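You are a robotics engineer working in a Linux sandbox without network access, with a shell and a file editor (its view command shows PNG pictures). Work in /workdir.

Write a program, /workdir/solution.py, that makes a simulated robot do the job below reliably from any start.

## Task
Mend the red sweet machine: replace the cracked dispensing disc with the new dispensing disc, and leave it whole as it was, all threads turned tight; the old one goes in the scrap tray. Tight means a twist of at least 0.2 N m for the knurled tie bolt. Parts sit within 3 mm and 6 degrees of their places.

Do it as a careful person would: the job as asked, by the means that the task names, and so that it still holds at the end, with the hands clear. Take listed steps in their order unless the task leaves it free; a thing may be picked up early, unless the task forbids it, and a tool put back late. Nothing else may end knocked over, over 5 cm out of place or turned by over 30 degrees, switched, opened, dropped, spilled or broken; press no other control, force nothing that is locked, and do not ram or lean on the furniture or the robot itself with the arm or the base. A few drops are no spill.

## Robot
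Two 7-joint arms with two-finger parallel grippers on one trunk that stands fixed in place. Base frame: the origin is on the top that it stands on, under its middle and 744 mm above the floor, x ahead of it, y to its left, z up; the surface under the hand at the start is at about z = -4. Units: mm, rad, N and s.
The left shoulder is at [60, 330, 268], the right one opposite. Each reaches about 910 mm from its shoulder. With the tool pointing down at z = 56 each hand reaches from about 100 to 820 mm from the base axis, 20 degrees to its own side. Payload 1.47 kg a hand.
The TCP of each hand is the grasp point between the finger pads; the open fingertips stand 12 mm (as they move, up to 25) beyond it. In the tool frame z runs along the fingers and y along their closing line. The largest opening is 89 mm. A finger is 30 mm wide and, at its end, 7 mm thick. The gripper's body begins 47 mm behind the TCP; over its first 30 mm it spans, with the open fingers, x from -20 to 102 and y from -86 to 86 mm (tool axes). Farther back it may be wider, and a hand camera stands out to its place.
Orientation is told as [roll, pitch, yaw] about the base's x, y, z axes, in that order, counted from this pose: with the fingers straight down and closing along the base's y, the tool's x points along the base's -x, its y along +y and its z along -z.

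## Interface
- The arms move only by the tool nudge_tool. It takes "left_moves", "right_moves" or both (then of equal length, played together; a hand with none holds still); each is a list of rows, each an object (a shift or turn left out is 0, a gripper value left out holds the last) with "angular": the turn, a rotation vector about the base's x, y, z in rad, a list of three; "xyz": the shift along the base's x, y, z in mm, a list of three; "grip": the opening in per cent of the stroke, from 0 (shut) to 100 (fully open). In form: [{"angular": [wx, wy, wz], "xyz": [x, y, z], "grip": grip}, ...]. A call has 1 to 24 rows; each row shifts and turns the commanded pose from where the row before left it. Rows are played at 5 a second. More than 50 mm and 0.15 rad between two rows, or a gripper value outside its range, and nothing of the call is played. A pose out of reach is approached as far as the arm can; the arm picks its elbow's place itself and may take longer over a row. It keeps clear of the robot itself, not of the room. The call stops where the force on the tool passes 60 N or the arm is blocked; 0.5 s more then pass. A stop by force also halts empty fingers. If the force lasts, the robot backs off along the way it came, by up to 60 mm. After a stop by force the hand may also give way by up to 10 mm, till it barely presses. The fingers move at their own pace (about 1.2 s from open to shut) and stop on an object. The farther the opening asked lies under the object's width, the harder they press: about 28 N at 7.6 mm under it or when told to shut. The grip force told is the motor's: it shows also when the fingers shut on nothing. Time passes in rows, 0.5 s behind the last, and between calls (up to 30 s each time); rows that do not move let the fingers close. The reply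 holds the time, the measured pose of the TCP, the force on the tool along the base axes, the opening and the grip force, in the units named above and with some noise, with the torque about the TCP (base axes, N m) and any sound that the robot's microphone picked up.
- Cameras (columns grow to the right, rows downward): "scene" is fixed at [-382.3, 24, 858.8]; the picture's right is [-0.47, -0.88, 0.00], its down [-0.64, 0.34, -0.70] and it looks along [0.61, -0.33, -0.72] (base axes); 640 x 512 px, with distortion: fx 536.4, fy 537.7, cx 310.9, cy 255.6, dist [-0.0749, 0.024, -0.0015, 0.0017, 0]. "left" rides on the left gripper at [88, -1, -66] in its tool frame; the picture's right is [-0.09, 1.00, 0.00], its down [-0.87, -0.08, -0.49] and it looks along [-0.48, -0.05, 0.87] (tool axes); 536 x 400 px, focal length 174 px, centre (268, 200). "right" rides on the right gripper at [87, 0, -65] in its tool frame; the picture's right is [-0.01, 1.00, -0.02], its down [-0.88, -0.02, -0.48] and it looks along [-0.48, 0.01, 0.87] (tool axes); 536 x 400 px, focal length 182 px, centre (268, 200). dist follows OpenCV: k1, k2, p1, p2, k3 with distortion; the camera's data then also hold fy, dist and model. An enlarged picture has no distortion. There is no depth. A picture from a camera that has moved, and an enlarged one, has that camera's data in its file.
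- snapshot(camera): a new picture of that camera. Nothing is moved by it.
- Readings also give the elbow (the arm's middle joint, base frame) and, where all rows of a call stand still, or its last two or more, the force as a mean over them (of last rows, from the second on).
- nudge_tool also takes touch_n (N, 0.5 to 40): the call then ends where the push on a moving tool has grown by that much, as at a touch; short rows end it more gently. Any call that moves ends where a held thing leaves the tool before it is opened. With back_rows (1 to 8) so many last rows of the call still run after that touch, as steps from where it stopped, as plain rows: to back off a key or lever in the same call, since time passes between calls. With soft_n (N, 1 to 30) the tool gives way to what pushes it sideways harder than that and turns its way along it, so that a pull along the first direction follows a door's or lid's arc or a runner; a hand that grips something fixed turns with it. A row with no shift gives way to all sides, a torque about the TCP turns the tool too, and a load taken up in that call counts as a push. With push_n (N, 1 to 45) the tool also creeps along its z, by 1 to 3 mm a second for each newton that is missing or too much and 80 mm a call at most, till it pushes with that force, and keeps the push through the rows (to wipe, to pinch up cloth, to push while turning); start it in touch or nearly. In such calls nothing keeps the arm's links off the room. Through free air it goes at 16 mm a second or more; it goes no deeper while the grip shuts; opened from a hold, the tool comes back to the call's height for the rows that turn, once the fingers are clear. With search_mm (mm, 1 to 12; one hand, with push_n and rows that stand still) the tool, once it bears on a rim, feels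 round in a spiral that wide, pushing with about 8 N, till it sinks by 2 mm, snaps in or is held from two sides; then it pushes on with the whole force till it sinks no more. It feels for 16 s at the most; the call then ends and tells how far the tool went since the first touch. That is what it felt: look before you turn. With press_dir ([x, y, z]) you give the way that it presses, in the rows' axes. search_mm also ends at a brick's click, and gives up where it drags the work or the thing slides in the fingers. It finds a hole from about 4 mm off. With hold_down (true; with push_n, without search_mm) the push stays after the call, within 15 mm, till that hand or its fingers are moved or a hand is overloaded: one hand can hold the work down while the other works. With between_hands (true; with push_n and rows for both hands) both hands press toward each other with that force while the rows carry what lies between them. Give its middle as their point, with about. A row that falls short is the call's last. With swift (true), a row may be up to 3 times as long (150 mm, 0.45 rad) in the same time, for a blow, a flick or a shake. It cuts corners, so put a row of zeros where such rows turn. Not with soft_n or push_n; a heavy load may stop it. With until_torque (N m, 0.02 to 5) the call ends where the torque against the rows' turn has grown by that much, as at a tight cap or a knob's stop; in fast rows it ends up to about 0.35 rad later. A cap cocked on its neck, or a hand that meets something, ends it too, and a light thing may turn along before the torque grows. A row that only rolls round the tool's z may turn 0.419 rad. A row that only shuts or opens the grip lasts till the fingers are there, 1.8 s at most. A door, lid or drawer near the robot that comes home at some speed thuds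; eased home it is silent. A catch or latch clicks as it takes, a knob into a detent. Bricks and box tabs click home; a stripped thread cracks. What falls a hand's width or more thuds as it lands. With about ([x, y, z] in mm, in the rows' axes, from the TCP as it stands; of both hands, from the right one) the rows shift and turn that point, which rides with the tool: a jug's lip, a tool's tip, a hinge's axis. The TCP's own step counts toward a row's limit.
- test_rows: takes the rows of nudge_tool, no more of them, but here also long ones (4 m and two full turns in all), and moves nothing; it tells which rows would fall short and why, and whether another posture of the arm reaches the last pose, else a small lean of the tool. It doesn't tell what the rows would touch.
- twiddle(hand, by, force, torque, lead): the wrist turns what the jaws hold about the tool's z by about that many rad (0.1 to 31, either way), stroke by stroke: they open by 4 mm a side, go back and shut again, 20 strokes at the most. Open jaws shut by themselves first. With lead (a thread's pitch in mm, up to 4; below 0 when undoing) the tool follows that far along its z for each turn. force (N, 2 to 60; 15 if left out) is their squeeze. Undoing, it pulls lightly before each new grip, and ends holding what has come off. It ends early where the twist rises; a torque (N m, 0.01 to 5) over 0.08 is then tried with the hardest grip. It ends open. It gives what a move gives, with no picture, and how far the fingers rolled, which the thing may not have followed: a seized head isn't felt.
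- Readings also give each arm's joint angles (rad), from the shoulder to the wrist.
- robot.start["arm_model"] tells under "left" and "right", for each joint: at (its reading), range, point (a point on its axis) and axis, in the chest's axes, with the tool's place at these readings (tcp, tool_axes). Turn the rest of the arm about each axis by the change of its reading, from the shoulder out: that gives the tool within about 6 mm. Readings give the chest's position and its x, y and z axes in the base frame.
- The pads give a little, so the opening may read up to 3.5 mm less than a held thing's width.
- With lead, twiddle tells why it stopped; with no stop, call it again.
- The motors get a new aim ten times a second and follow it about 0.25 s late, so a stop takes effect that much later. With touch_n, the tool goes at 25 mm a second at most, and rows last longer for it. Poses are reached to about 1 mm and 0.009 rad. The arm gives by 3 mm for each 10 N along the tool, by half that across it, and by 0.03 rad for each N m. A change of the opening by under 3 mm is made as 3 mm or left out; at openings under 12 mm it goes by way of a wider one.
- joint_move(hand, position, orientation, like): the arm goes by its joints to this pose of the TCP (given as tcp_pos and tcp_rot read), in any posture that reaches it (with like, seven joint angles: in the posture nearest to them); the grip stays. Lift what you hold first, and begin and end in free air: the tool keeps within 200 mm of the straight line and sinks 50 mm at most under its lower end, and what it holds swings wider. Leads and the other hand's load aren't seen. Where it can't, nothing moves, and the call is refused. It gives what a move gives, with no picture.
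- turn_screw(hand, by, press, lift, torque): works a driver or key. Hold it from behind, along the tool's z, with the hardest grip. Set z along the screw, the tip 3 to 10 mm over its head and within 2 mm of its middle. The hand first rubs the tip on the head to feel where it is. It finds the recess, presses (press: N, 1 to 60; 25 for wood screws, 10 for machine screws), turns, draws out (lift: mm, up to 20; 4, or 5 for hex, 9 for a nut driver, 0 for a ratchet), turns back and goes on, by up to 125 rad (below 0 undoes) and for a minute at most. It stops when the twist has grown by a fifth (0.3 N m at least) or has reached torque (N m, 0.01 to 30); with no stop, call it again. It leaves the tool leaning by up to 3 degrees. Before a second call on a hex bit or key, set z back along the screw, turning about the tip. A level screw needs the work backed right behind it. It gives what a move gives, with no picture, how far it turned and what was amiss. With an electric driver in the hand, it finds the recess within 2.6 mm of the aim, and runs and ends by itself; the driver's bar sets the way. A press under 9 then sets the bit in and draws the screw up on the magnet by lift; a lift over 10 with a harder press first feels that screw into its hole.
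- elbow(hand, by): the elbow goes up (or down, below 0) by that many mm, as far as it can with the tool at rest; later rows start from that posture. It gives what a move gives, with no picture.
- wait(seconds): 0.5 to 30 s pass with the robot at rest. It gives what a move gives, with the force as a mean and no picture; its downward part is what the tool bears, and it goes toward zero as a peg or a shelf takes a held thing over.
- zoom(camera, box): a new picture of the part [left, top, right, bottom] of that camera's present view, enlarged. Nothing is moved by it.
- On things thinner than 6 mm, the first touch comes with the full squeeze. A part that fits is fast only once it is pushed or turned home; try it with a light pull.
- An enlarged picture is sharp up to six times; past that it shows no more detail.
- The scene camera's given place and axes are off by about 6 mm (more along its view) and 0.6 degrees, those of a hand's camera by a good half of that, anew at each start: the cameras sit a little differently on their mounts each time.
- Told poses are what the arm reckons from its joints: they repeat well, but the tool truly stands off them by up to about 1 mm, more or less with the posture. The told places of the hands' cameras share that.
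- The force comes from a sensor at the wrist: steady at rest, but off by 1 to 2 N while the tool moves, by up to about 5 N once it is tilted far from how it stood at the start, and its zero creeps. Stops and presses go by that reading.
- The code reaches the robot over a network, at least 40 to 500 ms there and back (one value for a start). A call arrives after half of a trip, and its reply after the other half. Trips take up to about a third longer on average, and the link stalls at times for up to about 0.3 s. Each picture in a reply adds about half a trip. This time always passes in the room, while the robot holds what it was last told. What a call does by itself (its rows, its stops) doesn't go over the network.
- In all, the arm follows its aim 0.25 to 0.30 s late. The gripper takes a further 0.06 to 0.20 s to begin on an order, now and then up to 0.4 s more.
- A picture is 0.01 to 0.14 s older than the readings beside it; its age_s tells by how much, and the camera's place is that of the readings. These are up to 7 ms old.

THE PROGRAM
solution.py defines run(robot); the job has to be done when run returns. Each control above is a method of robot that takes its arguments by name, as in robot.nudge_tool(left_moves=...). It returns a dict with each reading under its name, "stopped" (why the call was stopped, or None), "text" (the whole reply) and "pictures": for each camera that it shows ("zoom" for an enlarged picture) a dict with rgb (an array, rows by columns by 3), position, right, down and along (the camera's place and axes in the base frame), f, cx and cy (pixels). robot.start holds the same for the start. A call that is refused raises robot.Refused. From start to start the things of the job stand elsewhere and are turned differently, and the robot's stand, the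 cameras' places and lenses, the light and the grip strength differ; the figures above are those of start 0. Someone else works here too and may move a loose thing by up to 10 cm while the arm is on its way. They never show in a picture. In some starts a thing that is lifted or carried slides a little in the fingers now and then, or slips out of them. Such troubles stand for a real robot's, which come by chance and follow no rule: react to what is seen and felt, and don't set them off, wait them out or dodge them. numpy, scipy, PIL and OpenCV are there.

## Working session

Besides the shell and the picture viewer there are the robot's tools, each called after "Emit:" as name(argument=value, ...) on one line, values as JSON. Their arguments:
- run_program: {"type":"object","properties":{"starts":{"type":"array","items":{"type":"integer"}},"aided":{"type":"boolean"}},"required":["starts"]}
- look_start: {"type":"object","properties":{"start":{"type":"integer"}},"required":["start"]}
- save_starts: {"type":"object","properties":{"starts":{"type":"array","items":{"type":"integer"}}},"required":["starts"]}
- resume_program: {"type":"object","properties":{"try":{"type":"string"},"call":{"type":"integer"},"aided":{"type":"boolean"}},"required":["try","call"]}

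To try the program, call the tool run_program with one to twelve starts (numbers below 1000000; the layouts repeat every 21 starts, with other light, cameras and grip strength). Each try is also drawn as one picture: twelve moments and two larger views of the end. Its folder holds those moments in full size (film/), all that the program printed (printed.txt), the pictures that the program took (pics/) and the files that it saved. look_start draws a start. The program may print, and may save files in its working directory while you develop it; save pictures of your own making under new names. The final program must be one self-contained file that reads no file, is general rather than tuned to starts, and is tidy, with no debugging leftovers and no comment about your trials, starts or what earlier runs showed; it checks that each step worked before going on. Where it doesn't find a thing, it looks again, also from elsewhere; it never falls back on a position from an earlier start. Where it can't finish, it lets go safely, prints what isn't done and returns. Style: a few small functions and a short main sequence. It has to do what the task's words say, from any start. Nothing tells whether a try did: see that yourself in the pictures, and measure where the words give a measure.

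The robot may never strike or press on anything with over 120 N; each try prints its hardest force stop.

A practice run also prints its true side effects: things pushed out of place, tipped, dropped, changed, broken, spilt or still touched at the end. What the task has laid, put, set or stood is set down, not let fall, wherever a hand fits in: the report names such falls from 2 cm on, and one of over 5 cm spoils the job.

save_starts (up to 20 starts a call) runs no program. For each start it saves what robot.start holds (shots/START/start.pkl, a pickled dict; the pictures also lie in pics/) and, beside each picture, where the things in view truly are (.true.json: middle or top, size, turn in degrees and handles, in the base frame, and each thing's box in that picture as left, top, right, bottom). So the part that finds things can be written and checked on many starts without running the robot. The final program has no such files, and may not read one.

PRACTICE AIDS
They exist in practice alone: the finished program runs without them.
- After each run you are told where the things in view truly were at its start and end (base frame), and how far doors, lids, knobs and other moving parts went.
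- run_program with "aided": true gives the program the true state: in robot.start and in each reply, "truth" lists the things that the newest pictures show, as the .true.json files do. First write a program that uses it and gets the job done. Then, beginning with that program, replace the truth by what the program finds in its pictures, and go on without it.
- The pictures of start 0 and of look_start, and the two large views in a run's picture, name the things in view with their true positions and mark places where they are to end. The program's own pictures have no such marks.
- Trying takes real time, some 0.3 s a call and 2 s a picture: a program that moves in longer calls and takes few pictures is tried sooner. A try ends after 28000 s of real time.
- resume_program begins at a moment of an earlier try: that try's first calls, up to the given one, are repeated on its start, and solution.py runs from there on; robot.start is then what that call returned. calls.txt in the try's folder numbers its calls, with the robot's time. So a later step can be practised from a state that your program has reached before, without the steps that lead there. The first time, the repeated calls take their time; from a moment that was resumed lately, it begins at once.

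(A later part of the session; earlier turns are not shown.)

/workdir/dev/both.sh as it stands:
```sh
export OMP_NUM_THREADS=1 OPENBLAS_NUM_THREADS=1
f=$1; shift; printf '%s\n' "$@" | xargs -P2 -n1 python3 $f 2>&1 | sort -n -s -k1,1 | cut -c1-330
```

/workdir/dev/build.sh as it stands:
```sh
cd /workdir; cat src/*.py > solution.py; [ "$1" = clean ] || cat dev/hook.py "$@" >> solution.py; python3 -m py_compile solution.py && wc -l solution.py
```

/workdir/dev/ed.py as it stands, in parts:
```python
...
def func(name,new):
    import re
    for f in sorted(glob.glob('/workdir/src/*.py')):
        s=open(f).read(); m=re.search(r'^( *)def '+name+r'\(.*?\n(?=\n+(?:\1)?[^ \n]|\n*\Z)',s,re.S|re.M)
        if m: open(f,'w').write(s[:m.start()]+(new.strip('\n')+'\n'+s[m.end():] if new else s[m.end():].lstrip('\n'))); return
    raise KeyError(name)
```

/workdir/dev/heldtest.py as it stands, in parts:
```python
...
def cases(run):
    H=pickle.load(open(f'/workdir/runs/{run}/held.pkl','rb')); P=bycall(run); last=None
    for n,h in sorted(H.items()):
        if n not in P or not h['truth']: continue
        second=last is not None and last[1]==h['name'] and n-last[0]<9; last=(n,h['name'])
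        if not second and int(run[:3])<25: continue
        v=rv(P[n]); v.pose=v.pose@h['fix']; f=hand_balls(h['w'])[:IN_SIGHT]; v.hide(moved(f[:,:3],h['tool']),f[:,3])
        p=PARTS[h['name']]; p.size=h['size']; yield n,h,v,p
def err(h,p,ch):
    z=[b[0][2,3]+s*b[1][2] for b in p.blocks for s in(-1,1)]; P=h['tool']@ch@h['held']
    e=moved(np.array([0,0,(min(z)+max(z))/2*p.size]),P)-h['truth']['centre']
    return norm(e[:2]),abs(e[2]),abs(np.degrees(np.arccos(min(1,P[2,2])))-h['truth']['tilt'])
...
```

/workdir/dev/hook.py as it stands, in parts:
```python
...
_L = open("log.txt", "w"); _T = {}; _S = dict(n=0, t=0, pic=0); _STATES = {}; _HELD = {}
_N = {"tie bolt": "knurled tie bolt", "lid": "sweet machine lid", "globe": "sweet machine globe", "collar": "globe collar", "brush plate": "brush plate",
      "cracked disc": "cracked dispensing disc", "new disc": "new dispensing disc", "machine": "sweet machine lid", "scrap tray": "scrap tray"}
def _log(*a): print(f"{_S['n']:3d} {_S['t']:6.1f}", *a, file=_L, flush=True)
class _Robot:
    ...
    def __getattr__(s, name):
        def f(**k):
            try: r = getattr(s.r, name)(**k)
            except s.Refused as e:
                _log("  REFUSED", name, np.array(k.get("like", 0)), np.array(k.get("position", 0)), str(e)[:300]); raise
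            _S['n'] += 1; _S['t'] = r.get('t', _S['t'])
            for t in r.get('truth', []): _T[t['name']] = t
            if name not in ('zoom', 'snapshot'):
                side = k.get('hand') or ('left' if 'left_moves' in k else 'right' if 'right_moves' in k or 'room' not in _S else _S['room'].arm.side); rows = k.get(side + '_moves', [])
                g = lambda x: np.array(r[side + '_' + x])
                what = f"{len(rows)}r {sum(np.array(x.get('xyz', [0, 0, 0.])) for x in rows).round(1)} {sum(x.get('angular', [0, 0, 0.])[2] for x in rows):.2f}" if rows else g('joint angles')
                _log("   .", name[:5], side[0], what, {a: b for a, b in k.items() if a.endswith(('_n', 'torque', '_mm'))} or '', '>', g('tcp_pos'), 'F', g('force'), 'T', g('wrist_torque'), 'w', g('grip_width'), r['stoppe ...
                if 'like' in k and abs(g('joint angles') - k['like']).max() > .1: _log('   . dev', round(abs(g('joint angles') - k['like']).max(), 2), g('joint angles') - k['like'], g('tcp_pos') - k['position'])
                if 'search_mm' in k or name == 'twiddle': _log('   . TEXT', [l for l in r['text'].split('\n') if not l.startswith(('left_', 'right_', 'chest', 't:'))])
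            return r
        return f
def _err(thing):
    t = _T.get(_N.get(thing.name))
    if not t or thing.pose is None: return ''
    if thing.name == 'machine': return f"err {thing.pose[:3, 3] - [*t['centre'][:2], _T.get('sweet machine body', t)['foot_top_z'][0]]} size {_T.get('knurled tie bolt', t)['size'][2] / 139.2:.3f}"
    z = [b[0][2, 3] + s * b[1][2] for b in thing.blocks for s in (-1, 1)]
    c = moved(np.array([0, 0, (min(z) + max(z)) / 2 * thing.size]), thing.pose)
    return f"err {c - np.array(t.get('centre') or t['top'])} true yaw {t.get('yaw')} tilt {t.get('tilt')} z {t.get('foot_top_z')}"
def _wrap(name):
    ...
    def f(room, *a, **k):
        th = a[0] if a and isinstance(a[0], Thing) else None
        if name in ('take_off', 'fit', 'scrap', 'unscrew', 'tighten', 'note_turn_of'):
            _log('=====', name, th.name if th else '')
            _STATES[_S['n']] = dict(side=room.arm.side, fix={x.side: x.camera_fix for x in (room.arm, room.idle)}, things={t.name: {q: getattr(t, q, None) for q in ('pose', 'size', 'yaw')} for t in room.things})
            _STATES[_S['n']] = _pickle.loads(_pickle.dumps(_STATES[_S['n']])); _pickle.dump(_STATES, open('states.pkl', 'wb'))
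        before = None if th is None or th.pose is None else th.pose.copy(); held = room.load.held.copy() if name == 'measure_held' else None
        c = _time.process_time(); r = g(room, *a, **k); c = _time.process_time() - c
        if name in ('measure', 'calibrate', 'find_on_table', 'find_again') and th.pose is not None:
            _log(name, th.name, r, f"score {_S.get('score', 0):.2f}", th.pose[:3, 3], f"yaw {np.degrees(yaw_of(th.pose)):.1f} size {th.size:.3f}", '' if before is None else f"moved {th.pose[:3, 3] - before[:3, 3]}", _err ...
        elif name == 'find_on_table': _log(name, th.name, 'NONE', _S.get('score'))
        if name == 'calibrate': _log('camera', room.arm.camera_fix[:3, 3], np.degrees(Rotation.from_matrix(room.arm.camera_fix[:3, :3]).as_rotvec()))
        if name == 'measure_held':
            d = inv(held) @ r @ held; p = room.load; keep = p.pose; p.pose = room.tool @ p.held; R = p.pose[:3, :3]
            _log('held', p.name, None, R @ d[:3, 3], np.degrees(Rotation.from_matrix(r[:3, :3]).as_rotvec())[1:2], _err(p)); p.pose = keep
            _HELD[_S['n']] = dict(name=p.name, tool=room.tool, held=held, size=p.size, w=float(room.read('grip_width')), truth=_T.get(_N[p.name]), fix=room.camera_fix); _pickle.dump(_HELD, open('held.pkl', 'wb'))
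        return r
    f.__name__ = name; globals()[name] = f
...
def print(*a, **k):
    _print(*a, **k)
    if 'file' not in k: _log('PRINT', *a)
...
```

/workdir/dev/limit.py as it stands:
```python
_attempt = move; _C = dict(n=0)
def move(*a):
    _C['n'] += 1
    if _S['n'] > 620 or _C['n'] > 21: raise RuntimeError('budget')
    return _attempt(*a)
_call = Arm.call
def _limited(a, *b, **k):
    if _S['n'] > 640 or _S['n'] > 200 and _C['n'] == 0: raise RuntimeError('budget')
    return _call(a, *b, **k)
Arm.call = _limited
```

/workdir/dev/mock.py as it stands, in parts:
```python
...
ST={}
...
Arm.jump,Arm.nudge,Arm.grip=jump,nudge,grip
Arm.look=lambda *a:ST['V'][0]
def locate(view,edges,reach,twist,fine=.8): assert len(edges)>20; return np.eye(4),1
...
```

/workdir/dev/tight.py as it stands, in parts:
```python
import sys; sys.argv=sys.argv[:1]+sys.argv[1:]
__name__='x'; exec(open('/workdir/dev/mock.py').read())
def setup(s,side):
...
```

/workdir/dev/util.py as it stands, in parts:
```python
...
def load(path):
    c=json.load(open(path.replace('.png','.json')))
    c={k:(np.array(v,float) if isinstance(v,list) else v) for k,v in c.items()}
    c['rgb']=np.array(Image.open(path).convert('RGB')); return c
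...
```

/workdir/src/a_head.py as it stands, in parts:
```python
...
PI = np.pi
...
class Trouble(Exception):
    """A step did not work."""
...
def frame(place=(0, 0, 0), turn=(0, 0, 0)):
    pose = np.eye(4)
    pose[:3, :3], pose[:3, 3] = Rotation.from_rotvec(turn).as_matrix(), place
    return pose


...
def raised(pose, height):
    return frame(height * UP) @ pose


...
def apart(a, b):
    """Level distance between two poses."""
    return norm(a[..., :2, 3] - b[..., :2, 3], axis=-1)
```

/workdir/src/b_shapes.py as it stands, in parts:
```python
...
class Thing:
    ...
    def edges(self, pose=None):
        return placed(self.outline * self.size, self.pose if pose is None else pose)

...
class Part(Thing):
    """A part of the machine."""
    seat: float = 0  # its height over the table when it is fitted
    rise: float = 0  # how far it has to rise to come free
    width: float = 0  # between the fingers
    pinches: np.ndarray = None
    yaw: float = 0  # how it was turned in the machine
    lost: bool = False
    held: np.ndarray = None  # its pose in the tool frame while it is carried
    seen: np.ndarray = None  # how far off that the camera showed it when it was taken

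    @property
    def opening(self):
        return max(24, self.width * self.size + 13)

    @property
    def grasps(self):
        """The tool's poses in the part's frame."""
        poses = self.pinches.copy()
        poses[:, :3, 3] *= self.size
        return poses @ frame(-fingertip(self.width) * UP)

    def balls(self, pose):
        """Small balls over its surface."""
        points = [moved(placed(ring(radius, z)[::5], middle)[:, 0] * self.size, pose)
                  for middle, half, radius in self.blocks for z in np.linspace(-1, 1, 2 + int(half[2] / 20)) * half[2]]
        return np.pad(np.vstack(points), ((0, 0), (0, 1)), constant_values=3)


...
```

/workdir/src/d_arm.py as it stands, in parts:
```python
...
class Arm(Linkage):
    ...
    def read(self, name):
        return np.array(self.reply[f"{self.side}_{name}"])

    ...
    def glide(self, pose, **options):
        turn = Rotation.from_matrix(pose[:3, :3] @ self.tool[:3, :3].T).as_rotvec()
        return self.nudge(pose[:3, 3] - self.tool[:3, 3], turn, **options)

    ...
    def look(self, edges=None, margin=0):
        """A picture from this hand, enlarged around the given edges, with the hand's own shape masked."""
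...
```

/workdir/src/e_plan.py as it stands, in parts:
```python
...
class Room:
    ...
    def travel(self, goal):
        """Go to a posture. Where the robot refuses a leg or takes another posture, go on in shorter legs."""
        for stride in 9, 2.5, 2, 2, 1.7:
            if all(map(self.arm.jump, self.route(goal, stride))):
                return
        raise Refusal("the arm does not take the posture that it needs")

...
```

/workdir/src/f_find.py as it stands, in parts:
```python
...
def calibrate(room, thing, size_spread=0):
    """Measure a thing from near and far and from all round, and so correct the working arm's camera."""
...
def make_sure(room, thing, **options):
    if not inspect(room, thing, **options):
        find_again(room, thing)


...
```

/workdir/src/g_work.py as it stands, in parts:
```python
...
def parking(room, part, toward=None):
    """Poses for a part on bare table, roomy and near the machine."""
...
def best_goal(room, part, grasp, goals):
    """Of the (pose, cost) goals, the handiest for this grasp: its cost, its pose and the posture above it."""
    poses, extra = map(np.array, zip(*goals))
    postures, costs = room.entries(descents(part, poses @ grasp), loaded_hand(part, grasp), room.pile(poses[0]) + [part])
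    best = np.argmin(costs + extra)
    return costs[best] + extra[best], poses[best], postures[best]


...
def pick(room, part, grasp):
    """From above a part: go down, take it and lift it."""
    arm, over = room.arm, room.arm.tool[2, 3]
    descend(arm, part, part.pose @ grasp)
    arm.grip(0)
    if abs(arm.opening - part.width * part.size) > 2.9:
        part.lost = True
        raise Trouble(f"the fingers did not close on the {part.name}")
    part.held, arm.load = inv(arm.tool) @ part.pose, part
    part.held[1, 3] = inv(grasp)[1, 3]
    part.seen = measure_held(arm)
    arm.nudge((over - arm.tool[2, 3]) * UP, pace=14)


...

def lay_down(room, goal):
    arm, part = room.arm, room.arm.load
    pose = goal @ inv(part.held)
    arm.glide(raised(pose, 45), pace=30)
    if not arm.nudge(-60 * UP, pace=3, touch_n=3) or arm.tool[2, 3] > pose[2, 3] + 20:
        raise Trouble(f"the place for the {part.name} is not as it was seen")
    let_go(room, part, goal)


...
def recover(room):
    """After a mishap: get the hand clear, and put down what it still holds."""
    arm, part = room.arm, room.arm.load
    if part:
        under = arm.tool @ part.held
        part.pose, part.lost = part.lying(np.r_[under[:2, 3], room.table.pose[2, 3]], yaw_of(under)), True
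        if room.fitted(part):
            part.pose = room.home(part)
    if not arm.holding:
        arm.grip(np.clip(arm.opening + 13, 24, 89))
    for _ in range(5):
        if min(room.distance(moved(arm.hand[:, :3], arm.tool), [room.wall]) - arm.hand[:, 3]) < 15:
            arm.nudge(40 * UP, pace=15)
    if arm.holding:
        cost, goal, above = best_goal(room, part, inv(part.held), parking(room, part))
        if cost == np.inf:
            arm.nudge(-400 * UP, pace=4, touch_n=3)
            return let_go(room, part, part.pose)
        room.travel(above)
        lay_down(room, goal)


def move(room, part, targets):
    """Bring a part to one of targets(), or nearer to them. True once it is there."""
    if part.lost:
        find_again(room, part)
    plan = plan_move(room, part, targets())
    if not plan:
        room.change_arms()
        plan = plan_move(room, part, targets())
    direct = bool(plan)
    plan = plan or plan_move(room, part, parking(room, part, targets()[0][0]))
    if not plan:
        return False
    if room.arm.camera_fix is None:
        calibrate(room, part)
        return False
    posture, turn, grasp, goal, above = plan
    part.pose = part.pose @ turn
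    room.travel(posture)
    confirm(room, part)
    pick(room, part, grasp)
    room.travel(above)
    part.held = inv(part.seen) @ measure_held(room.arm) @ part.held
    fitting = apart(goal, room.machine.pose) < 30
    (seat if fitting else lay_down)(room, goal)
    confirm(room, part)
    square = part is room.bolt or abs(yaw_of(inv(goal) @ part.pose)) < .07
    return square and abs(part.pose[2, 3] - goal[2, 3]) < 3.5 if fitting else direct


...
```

View /tmp/m.png

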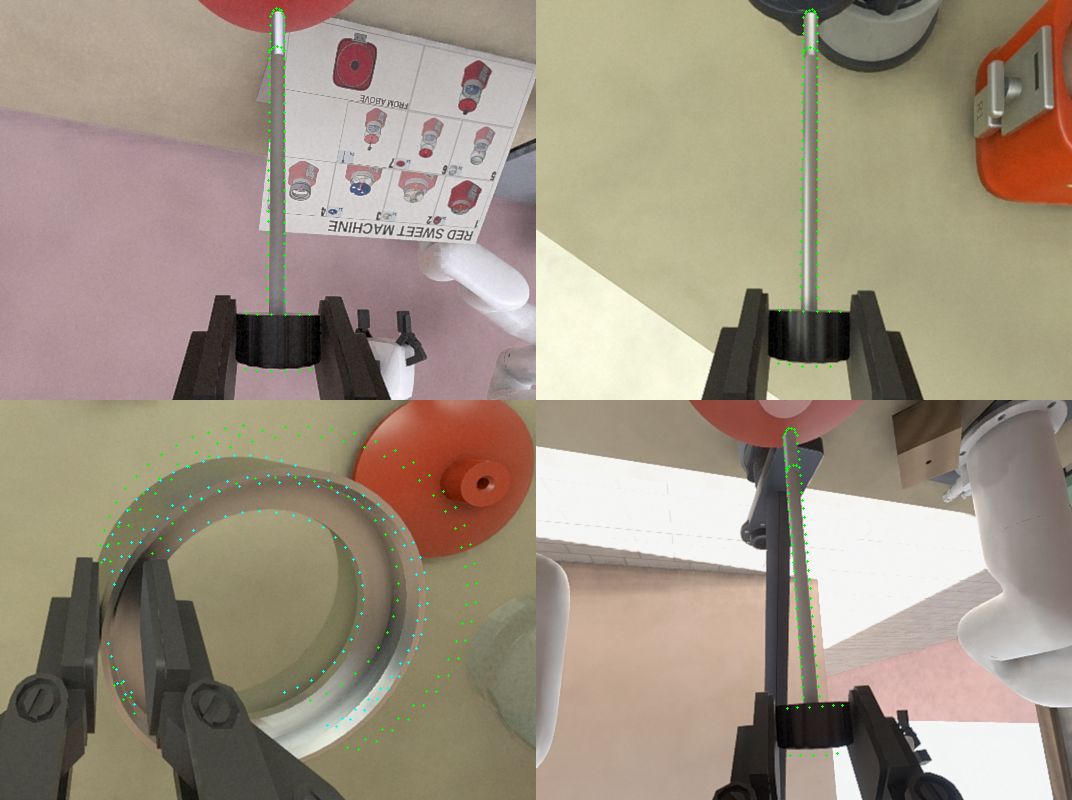

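```bash
cd /workdir; python3 - <<'E'
import sys; sys.path.insert(0,'dev'); from ed import *
func('measure_held','''
def measure_held(room, part):
    """See how the carried part has slid or turned between the pads."""
    tool = room.arm.tool
    view = room.arm.look(part.edges(tool @ part.held), 8)
    pads, reach, twist = frame(turn=(PI / 2, 0, 0)), (12, 12, 1), .25
    if part is room.bolt:  # only a slide along it shows
        pads, reach, twist = inv(part.held), (0, 0, 10), 0
    view.pose = pads @ inv(tool) @ view.pose
    change, score = locate(view, part.edges(pads @ part.held), reach, twist)
    if score < 1.3 * part.least:
        raise Trouble(f"the {part.name} hangs askew")
    part.held = inv(pads) @ change @ pads @ part.held
''')
sub("    seen: np.ndarray = None  # how far off that the camera showed it when it was taken\n","")
sub("    part.seen = measure_held(arm)\n","")
sub("    part.held = inv(part.seen) @ measure_held(room.arm) @ part.held\n","")
sub("""    arm, part = room.arm, room.arm.load
    pose = goal @ inv(part.held)
    arm.glide(raised(pose, part.rise""","""    arm, part = room.arm, room.arm.load
    measure_held(room, part)
    pose = goal @ inv(part.held)
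    arm.glide(raised(pose, part.rise""")
sub("def lay_down(room, goal):\n",'def lay_down(room, goal, leeway=22):\n    """Set the carried part down by touch, unless it lands more than `leeway` too high."""\n')
sub("pose[2, 3] + 20:","pose[2, 3] + leeway:")
sub("""        cost, goal, above = best_goal(room, part, inv(part.held), parking(room, part))
""","""        elsewhere = [goal for goal in parking(room, part) if apart(goal[0], part.pose) > 100]
        cost, goal, above = best_goal(room, part, inv(part.held), elsewhere)
""")
sub("""        room.travel(above)
        lay_down(room, goal)""","""        room.travel(above)
        lay_down(room, goal, 50)""")
sub("""        calibrate(room, part)
        return False""","""        make_sure(room, part, reach=20)
        calibrate(room, part)
        return False""")
s=open('dev/hook.py').read()
s=s.replace("held = room.load.held.copy() if","held = th.held.copy() if")
a=s.index("        if name == 'measure_held':"); b=s.index("        return r\n    f.__name__")
s=s[:a]+"""        if name == 'measure_held':
            p, arm = th, room.arm; keep = p.pose; p.pose = arm.tool @ p.held
            _log('held', p.name, None, f"score {_S['score']:.2f}", p.pose[:3, 3] - (arm.tool @ held)[:3, 3], np.degrees([np.arccos(min(1, p.pose[2, 2]))]), _err(p)); p.pose = keep
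            _HELD[_S['n']] = dict(name=p.name, tool=arm.tool, held=held, size=p.size, w=arm.opening, truth=_T.get(_N[p.name]), fix=arm.camera_fix); _pickle.dump(_HELD, open('held.pkl', 'wb'))
"""+s[b:]
open('dev/hook.py','w').write(s)
s=open('dev/mock.py').read()
s=s.replace("Arm.look=lambda *a:ST['V'][0]","import copy\nArm.look=lambda *a:copy.copy(ST['V'][0])")
open('dev/mock.py','w').write(s)
E
cat > /tmp/d.py <<'E'
__name__='x'; exec(open('/workdir/dev/heldtest.py').read())
for run in sorted(glob.glob('runs/02[34]*/held.pkl')):
    for n,h,v,p in cases(run.split('/')[1]):
        if p.name=='tie bolt' and h['truth']['tilt']<20:
            pads=inv(h['held']); v.pose=pads@inv(h['tool'])@v.pose; ch,sc=locate(v,p.edges(np.eye(4)),(0,0,10),0); print(f'{ch[2,3]:.1f} {sc:.2f}',np.round(err(h,p,inv(pads)@ch@pads)[1],1),end='; ')
E
python3 /tmp/d.py; bash dev/both.sh dev/mock.py 42 45 | sed 's/[LR]:[a-z]*-*[0-9]* //g'; bash dev/build.sh dev/limit.py
```

```text
-1.4 0.40 0.7; -1.2 0.35 0.2; -0.0 0.43 0.6; -1.1 0.32 1.4; -0.7 0.51 0.1; 1.0 0.36 1.3; 0.3 0.38 1.4; 0.4 0.36 0.0; -0.9 0.18 0.2; -1.0 0.33 0.0; 0.3 0.28 0.0; 0.2 0.32 0.9; -0.8 0.34 0.2; 1.6 0.28 1.8; 0.0 0.38 0.9; 42  cal knob5.6 knob-5.6 | jumps 50 rad 65 cpu 24
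45  cal knob5.6 knob-5.6 | jumps 46 rad 64 cpu 25
1275 solution.py
```

```bash
cd /workdir; ls; wc -l src/*; cat src/a_head.py src/b_shapes.py src/c_vision.py
```

```text
__pycache__
dev
mont.py
pics
runs
shots
solution.py
src
start0
   69 src/a_head.py
  157 src/b_shapes.py
  128 src/c_vision.py
  169 src/d_arm.py
  146 src/e_plan.py
  180 src/f_find.py
  284 src/g_work.py
   49 src/h_main.py
 1182 total
"""Mend the red sweet machine: take it apart, swap the dispensing disc, build it up again.

Lengths are in mm and angles in rad. A pose is a 4 x 4 matrix in the base frame.
"""
from contextlib import suppress
from dataclasses import dataclass
from itertools import product

import cv2
import numpy as np
from numpy.linalg import inv, norm
from scipy.optimize import least_squares
from scipy.sparse.csgraph import dijkstra
from scipy.spatial.transform import Rotation

PI = np.pi
UP = np.array([0., 0., 1.])
DOWN = np.diag([-1., 1., -1., 1.])
SIDES = ("left", "right")
TABLE = np.array([650, 420])  # half its length and depth
THREAD = 5.5  # how far the tie bolt screws in; its pitch is 1 mm
TIGHT = .2  # N m
HOLD_DOWN = 9  # the push (N) that keeps the machine from turning with the bolt
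rng = np.random.default_rng(0)


class Trouble(Exception):
    """A step did not work."""


class Refusal(Trouble):
    """A move could not be made."""


def frame(place=(0, 0, 0), turn=(0, 0, 0)):
    pose = np.eye(4)
    pose[:3, :3], pose[:3, 3] = Rotation.from_rotvec(turn).as_matrix(), place
    return pose


def spin(angle):
    return frame(turn=angle * UP)


def lean(angle):
    return frame(turn=(0, angle, 0))


def around(count):
    return np.linspace(0, 2 * PI, count, endpoint=False)


def raised(pose, height):
    return frame(height * UP) @ pose


def moved(points, pose):
    return points @ pose[:3, :3].T.astype(points.dtype) + pose[:3, 3].astype(points.dtype)


def yaw_of(pose):
    return np.arctan2(-pose[0, 1], pose[1, 1])


def apart(a, b):
    """Level distance between two poses."""
    return norm(a[..., :2, 3] - b[..., :2, 3], axis=-1)


# ---------------------------------------------------------------- what the things look like
# An outline is a list of edge points: place, direction of the edge, side from which it shows.

def ring(radius, z, facing=0, at=(0, 0)):
    """A level circle that shows from above (facing 0), from outside (1) or from inside (-1)."""
    angles = around(int(10 + radius * .8))
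    out = np.stack([np.cos(angles), np.sin(angles), 0 * angles], 1)
    return np.stack([radius * out + (*at, z), np.cross(UP, out), facing * out + (not facing) * UP], 1)


def rings(*circles):
    return np.vstack([ring(*circle) for circle in circles])


def lines(corners, gap, facing=UP):
    """Straight edges from corner to corner."""
    edges = []
    for a, b in zip(np.array(corners[:-1], float), corners[1:]):
        count = max(2, round(norm(b - a) / gap))
        edges += [(a + (b - a) * (k + .5) / count, (b - a) / norm(b - a), facing) for k in range(count)]
    return np.array(edges)


def oblong(x, y, z, gap):
    return lines([(x, y, z), (-x, y, z), (-x, -y, z), (x, -y, z), (x, y, z)], gap)


def placed(outline, pose):
    edges = outline @ pose[:3, :3].T
    edges[:, 0] += pose[:3, 3]
    return edges


def holes(radius, z, out, angles):
    return np.vstack([placed(ring(radius, z, at=(0, -out)), spin(angle)) for angle in angles])


def block(middle, half, radius=0, turn=(0, 0, 0)):
    """A solid to keep clear of: a box whose upright edges are rounded outward by `radius`."""
    return frame(middle, turn), np.float32(half), radius


def drum(radius, foot, top):
    return block((0, 0, (foot + top) / 2), (0, 0, (top - foot) / 2), radius)


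def pinches(out, top, floor, angles, tilts):
    """Poses of the fingertips on a rim or stud `out` from a part's axis, reaching down to `floor`."""
    return np.array([spin(angle) @ frame((0, -out, top)) @ spin(flip) @ lean(tilt) @ DOWN
                     @ frame(UP * (top - floor - 14 * abs(np.sin(tilt))) / np.cos(tilt))
                     for angle, flip, tilt in product(angles, (0, PI) if out else (0,), tilts)])


@dataclass(eq=False)
class Thing:
    """Something in the room. Its measures are those of middling size, and `size` scales them."""
    name: str
    outline: np.ndarray
    blocks: list
    repeat: float = 0  # the turn after which it looks the same again; 0 for a round thing
    pose: np.ndarray = None
    size: float = 1
    least: float = .2  # the agreement from which it counts as seen
    loose: float = .8  # how closely it keeps to its outline
    rest: tuple = (0, 0)  # its height and lean when it lies on the table

    def lying(self, place, yaw):
        return frame(place + self.rest[0] * self.size * UP) @ spin(yaw) @ lean(self.rest[1])

    def edges(self, pose=None):
        return placed(self.outline * self.size, self.pose if pose is None else pose)

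    def distance(self, points):
        """How far points are from it; below 0 inside."""
        gaps = []
        for middle, half, radius in self.blocks:
            x, y, z = np.moveaxis(abs(moved(moved(points, inv(self.pose)) / self.size, inv(middle))) - half, -1, 0)
            side = np.hypot(np.maximum(x, 0), np.maximum(y, 0)) + np.minimum(np.maximum(x, y), 0) - radius
            gaps.append(np.hypot(np.maximum(side, 0), np.maximum(z, 0)) + np.minimum(np.maximum(side, z), 0))
        return np.min(gaps, 0) * self.size


@dataclass(eq=False)
class Part(Thing):
    """A part of the machine."""
    seat: float = 0  # its height over the table when it is fitted
    rise: float = 0  # how far it has to rise to come free
    width: float = 0  # between the fingers
    pinches: np.ndarray = None
    yaw: float = 0  # how it was turned in the machine
    lost: bool = False
    held: np.ndarray = None  # its pose in the tool frame while it is carried

    @property
    def opening(self):
        return max(24, self.width * self.size + 13)

    @property
    def grasps(self):
        """The tool's poses in the part's frame."""
        poses = self.pinches.copy()
        poses[:, :3, 3] *= self.size
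        return poses @ frame(-fingertip(self.width) * UP)

    def balls(self, pose):
        """Small balls over its surface."""
        points = [moved(placed(ring(radius, z)[::5], middle)[:, 0] * self.size, pose)
                  for middle, half, radius in self.blocks for z in np.linspace(-1, 1, 2 + int(half[2] / 20)) * half[2]]
        return np.pad(np.vstack(points), ((0, 0), (0, 1)), constant_values=3)


def machine_parts():
    """The bolt, lid, globe, collar, brush plate and the two discs."""
    tilts = (0, -.3, .3, -.55, .55, .75)
    sides = [lines([(0, y * sign, low), (0, y * sign, high)], 4, (-1, 0, 0))
             for y, low, high in ((3, -123, -2), (14.5, 1, 15)) for sign in (1, -1)]
    knob = frame(8 * UP) @ lean(-.87) @ DOWN @ frame(6.5 * UP)
    disc = dict(outline=np.vstack([rings((40.5, 11.7), (12.8, 28.4), (8.1, 28.4)), holes(10.1, 11.7, 27, around(3))]),
                blocks=[drum(41, 0, 12), drum(13, 12, 29)], repeat=2 * PI / 3, seat=83.2, rise=31, width=24.5,
                pinches=pinches(0, 31, 15, around(12), tilts))
    return (
        Part("tie bolt", np.vstack([rings((14.3, 16), (14.3, 16, 1), (14.3, 0, 1), (3, -103.5, 1), (2.2, -122.6, 1)), *sides]),
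             [drum(15, 0, 16), drum(3, -123, 0)], 2 * PI, seat=222.3 + THREAD, rise=118, width=29.2, pinches=knob[None],
             rest=(14.5, 1.476)),
        Part("lid", rings((56.75, 10.8), (13.7, 38.5), (5.2, 38.5)), [drum(57, 0, 22), drum(14, 22, 39)],
             seat=183.8, rise=8, width=26, pinches=pinches(0, 41, 27.5, around(12), tilts[:3])),
        Part("globe", rings((51, 83), (54, 83), (54, 71, 1), (51, 71, -1), (61.5, 54), (61.5, 29, 1), (51, 12, 1), (51, 0, -1)),
             [drum(62, 0, 83)], least=.13, seat=107.8, rise=15, width=3.8, pinches=pinches(51.6, 84, 73.5, around(12), tilts[:3])),
        Part("collar", rings((58.85, 33.3), (56.25, 33.3), (43, 24.3), (58.85, 0, 1)),
             [drum(59, 0, 34)], seat=83.3, rise=40, width=17,
             pinches=pinches(49.5, 33, 19, (-2.3, -1.9, -1.5, 1.5, 1.9, 2.3), tilts[:3])),
        Part("brush plate", np.vstack([rings((45.8, 4), (14, 4)), holes(10.5, 4, 28.85, (-1.92, 1.92)),
                                       placed(oblong(12.4, 8.8, 25.6, 4), frame((0, -29.9, 0)))]), [drum(46, 0, 26)],
             2 * PI, seat=96.8, rise=15, width=17, pinches=pinches(29.9, 26, 16, [0], tilts[:5])),
        Part("cracked disc", **disc), Part("new disc", **disc))


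def furnishings():
    """The table, wall, leaflet, scrap tray, bolt stand, machine body and the robot's own fixed parts."""
    board = [(-215, -99, 0), (215, -99, 0), (215, 54, 272), (-215, 54, 272), (-215, -99, 0)]
    rulings = [lines([(-200, y, z), (200, y, z)], 50, (0, -.87, .5)) for y, z in ((-52, 87), (-4, 165))]
    flank = lines([(33, -33, 62), (33, -33, 0), (33, 33, 0), (33, 33, 62)], 20, (1, 0, 0))
    neighbours = [lines([(x, -380, 0), (x, 380, 0)], 50) for x in (-710, 710)]
    return (
        Thing("table", np.vstack([oblong(*TABLE, 0, 35), *neighbours]), [block((0, 0, -500), (3e3, 3e3, 500))], PI, least=.15),
        Thing("wall", None, [block((0, 895, 0), (3e3, 500, 3e3))] + [block((x, 0, 0), (500, 420, 300)) for x in (-1300, 1300)]),
        Thing("leaflet", np.vstack([lines(board, 30), *rulings]),
              [block((0, -18, 134), (228, 18, 170), turn=(-.51, 0, 0)), block((0, 45, 70), (228, 70, 80))], 2 * PI),
        Thing("scrap tray", oblong(75, 65, 30, 12), [block((0, 0, 16), (70, 60, 16), 10)], PI, least=.26, loose=6),
        Thing("bolt stand", np.vstack([oblong(33, 33, 62, 8)] + [placed(flank, spin(angle)) for angle in around(4)]),
              [drum(55, 0, 75)], PI / 2),
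        Thing("machine", rings((56.75, 194.6), (14.3, 238.3)), [drum(98, 0, 70), drum(78, 0, 84), drum(51, 84, 106)]),
        Thing("robot", None, [drum(54, 0, 100), block((-15, 0, 115), (45, 18, 42), 18),
                              block((-135, 0, 610), (0, 0, 520), 26, (0, -.264, 0))]
              + [block((60, y, 0), (80, 70, 8)) for y in (-330, 330)], pose=np.eye(4)))


# ---------------------------------------------------------------- seeing

class View:
    """A hand camera's picture, with its edges sorted by direction."""
    BINS = 16

    def __init__(self, picture):
        self.rgb, self.f, self.centre = picture["rgb"], picture["f"], (picture["cx"], picture["cy"])
        axes = np.transpose([picture[key] for key in ("right", "down", "along")])
        self.pose = frame(picture["position"], Rotation.from_matrix(axes).as_rotvec())
        self.tone = cv2.GaussianBlur(np.sqrt(self.rgb + np.float32(4)), (0, 0), .9)
        dx, dy = (cv2.Sobel(self.tone, -1, *order) for order in ((1, 0), (0, 1)))
        slope = np.sqrt((dx * dx + dy * dy).sum(2))
        self.grain = max(.25, np.median(slope[slope > .01]))
        crest = cv2.Canny(*(np.int16(d * 100 / self.grain) for d in (dx, dy)), 100, 200, L2gradient=True) > 0
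        self.strength = crest * slope / (slope + 2 * self.grain)
        self.heading = np.arctan2(2 * (dx * dy).sum(2), (dx * dx - dy * dy).sum(2)) / 2 + PI / 2
        self.clear = np.pad(np.ones(np.subtract(slope.shape, 4), bool), 2)

    def hide(self, centres, radii):
        """Mask what these balls cover."""
        rows, columns = np.indices(self.clear.shape)
        rays = np.dstack([columns - self.centre[0], rows - self.centre[1], np.full(rows.shape, self.f)])
        centres = moved(centres, inv(self.pose))
        reach = rays / norm(rays, axis=2, keepdims=True) @ centres.T
        self.clear &= (reach < np.sqrt((centres ** 2).sum(1) - radii ** 2)).all(2)
        self.strength *= self.clear

    def project(self, points):
        local = moved(points, inv(self.pose))
        return local[..., :2] * (self.f / np.maximum(local[..., 2:], 1e-3)) + np.float32(self.centre)

    def trace(self, edges):
        """Pixels and picture directions of edge points, and which of them can be seen."""
        points, ways, facing = np.moveaxis(edges, -2, 0)
        pixels = self.project(points)
        ways = self.project(points + ways) - pixels
        pixels = np.clip(pixels, 0, np.float32(self.clear.shape[::-1]) - 1)
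        seen = self.clear[pixels[..., 1].astype(int), pixels[..., 0].astype(int)]
        return pixels, ways, seen & (np.einsum("...i,...i", np.float32(self.pose[:3, 3]) - points, facing) > 0)

    def evidence(self, slack):
        """For each direction and pixel: is there such an edge within `slack` pixels, more than by chance?"""
        size = 2 * round(slack) + 1
        maps = []
        for k in range(self.BINS):
            edges = self.strength * (np.cos(2 * (self.heading - k * PI / self.BINS)) > .88)
            near = cv2.GaussianBlur(cv2.dilate(edges, np.ones((size, size))), (0, 0), .4 + slack / 2)
            maps.append(near - .8 * cv2.blur(near, (5 * size + 10,) * 2))
        return np.array(maps)


def agreement(views, outline, guesses, slack):
    """How well the outline lies on the pictures' edges, for each guess (x, y, z, yaw, size)."""
    maps = [v.evidence(slack * v.f / np.median(norm(guesses[:, :3] - v.pose[:3, 3], axis=1))) for v in views]
    scores = []
    for some in np.array_split(np.float32(guesses), 1 + len(guesses) * len(outline) // 50000):
        turns = np.float32(Rotation.from_rotvec(-some[:, 3:4] * UP).as_matrix()) * some[:, 4, None, None]
        edges = (np.float32(outline).reshape(-1, 3) @ turns).reshape(len(some), -1, 3, 3)
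        edges[:, :, 0] += some[:, None, :3]
        total = count = 0
        for view, evidence in zip(views, maps):
            pixels, ways, seen = view.trace(edges)
            bins = np.rint(np.arctan2(ways[..., 1], ways[..., 0]) * (View.BINS / PI)).astype(int) % View.BINS
            pixels = np.rint(pixels).astype(int)
            total += (evidence[bins, pixels[..., 1], pixels[..., 0]] * seen).mean(1)
            count += seen.mean(1)
        scores.append(total / np.maximum(count, .3 * len(views) + .3))
    return np.concatenate(scores)


def search(views, outline, low, high, slack, fine, allowed=None):
    """The best guess (x, y, z, yaw, size) between two bounds, and its agreement."""
    unit = 1 / np.array([1, 1, 1, norm(outline[:, 0, :2], axis=1).max(), norm(outline[:, 0], axis=1).max()])
    count = 2 * np.prod(np.maximum(1, np.subtract(high, low) / (2 * slack * unit)))
    guesses = rng.uniform(low, high, (int(np.clip(count, 1000, 300000)), 5))
    if allowed:
        guesses = guesses[allowed(guesses)]
    guesses = guesses[np.argsort(-agreement(views, outline[::max(1, len(outline) // 30)], guesses, slack))]
    for keep, slack in zip((150, 80, 40, 20, 10, 5), np.geomspace(slack, fine, 6)):
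        steps = rng.normal(size=(keep, 1800 // keep, 5)) * unit * slack * .7
        steps[:, 0] = 0
        guesses = np.clip(guesses[:keep, None] + steps, low, high)
        scores = agreement(views, outline, guesses.reshape(-1, 5), slack).reshape(keep, -1)
        guesses = guesses[np.arange(keep), scores.argmax(1)][np.argsort(-scores.max(1))]
    return guesses[0], scores.max()


def nearest_edges(view, edges, slack):
    """Look across each edge point for the picture's edge: its pixel, its normal and a weight."""
    pixels, ways, seen = view.trace(edges)
    ways /= norm(ways, axis=1, keepdims=True) + 1e-9
    across = ways[:, ::-1] * (1, -1)
    steps = np.arange(-slack - 1, slack + 1.01, .25)
    spots = np.float32([pixels[:, None] + k * ways[:, None] + steps[:, None] * across[:, None] for k in range(-3, 4)])
    profile = np.mean([cv2.remap(view.tone, s, None, cv2.INTER_LINEAR, None, cv2.BORDER_REPLICATE) for s in spots], 0)
    slope, steps = norm(profile[:, 8:] - profile[:, :-8], axis=2) * 4 / view.grain, steps[4:-4]
    crests = np.pad(slope[:, 1:-1] * (slope[:, 1:-1] >= np.maximum(slope[:, 2:], slope[:, :-2])), ((0, 0), (1, 1)))
    best = (np.sqrt(crests) * np.exp(-(steps / slack) ** 2)).argmax(1)
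    return pixels + steps[best, None] * across, across, seen * np.clip(crests[np.arange(len(best)), best] - .7, 0, 1)


def refine(model, spread, slacks, shown=None):
    """Fit small corrections x, of about the given spread, so that model(x) = [(view, edges)] meets the pictures.

    `shown` is a like list that tells where to look for the edges at first.
    """
    x = np.zeros(len(spread))
    for slack in slacks:
        hits = [nearest_edges(view, edges, slack) for view, edges in shown or model(x * spread)]

        def misses(x):
            return np.concatenate([x] + [weight * ((view.project(edges[:, 0]) - pixels) * across).sum(1)
                                         for (view, edges), (pixels, across, weight) in zip(model(x * spread), hits)])
        x, shown = least_squares(misses, x, loss="cauchy", f_scale=5 if shown else max(.5, slack / 5), max_nfev=20).x, None
    return x * spread


def locate(view, edges, reach, twist, fine=.8):
    """The shift and turn, within bounds, that bring edges to where one picture shows them, and the agreement there."""
    middle = (edges[:, 0].min(0) + edges[:, 0].max(0)) / 2
    edges, guess, reach = placed(edges, frame(-middle)), np.r_[middle, 0, 1], np.r_[reach, twist, 0]
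    best, score = search([view], edges, guess - reach, guess + reach, 2.5 * fine, fine)
    x = best[:4] + refine(lambda x: [(view, placed(edges, frame(best[:3] + x[:3]) @ spin(best[3] + x[3])))],
                          reach[:4] / 5, (4, 3, 2))
    return frame(x[:3]) @ spin(x[3]) @ frame(-middle), score
```

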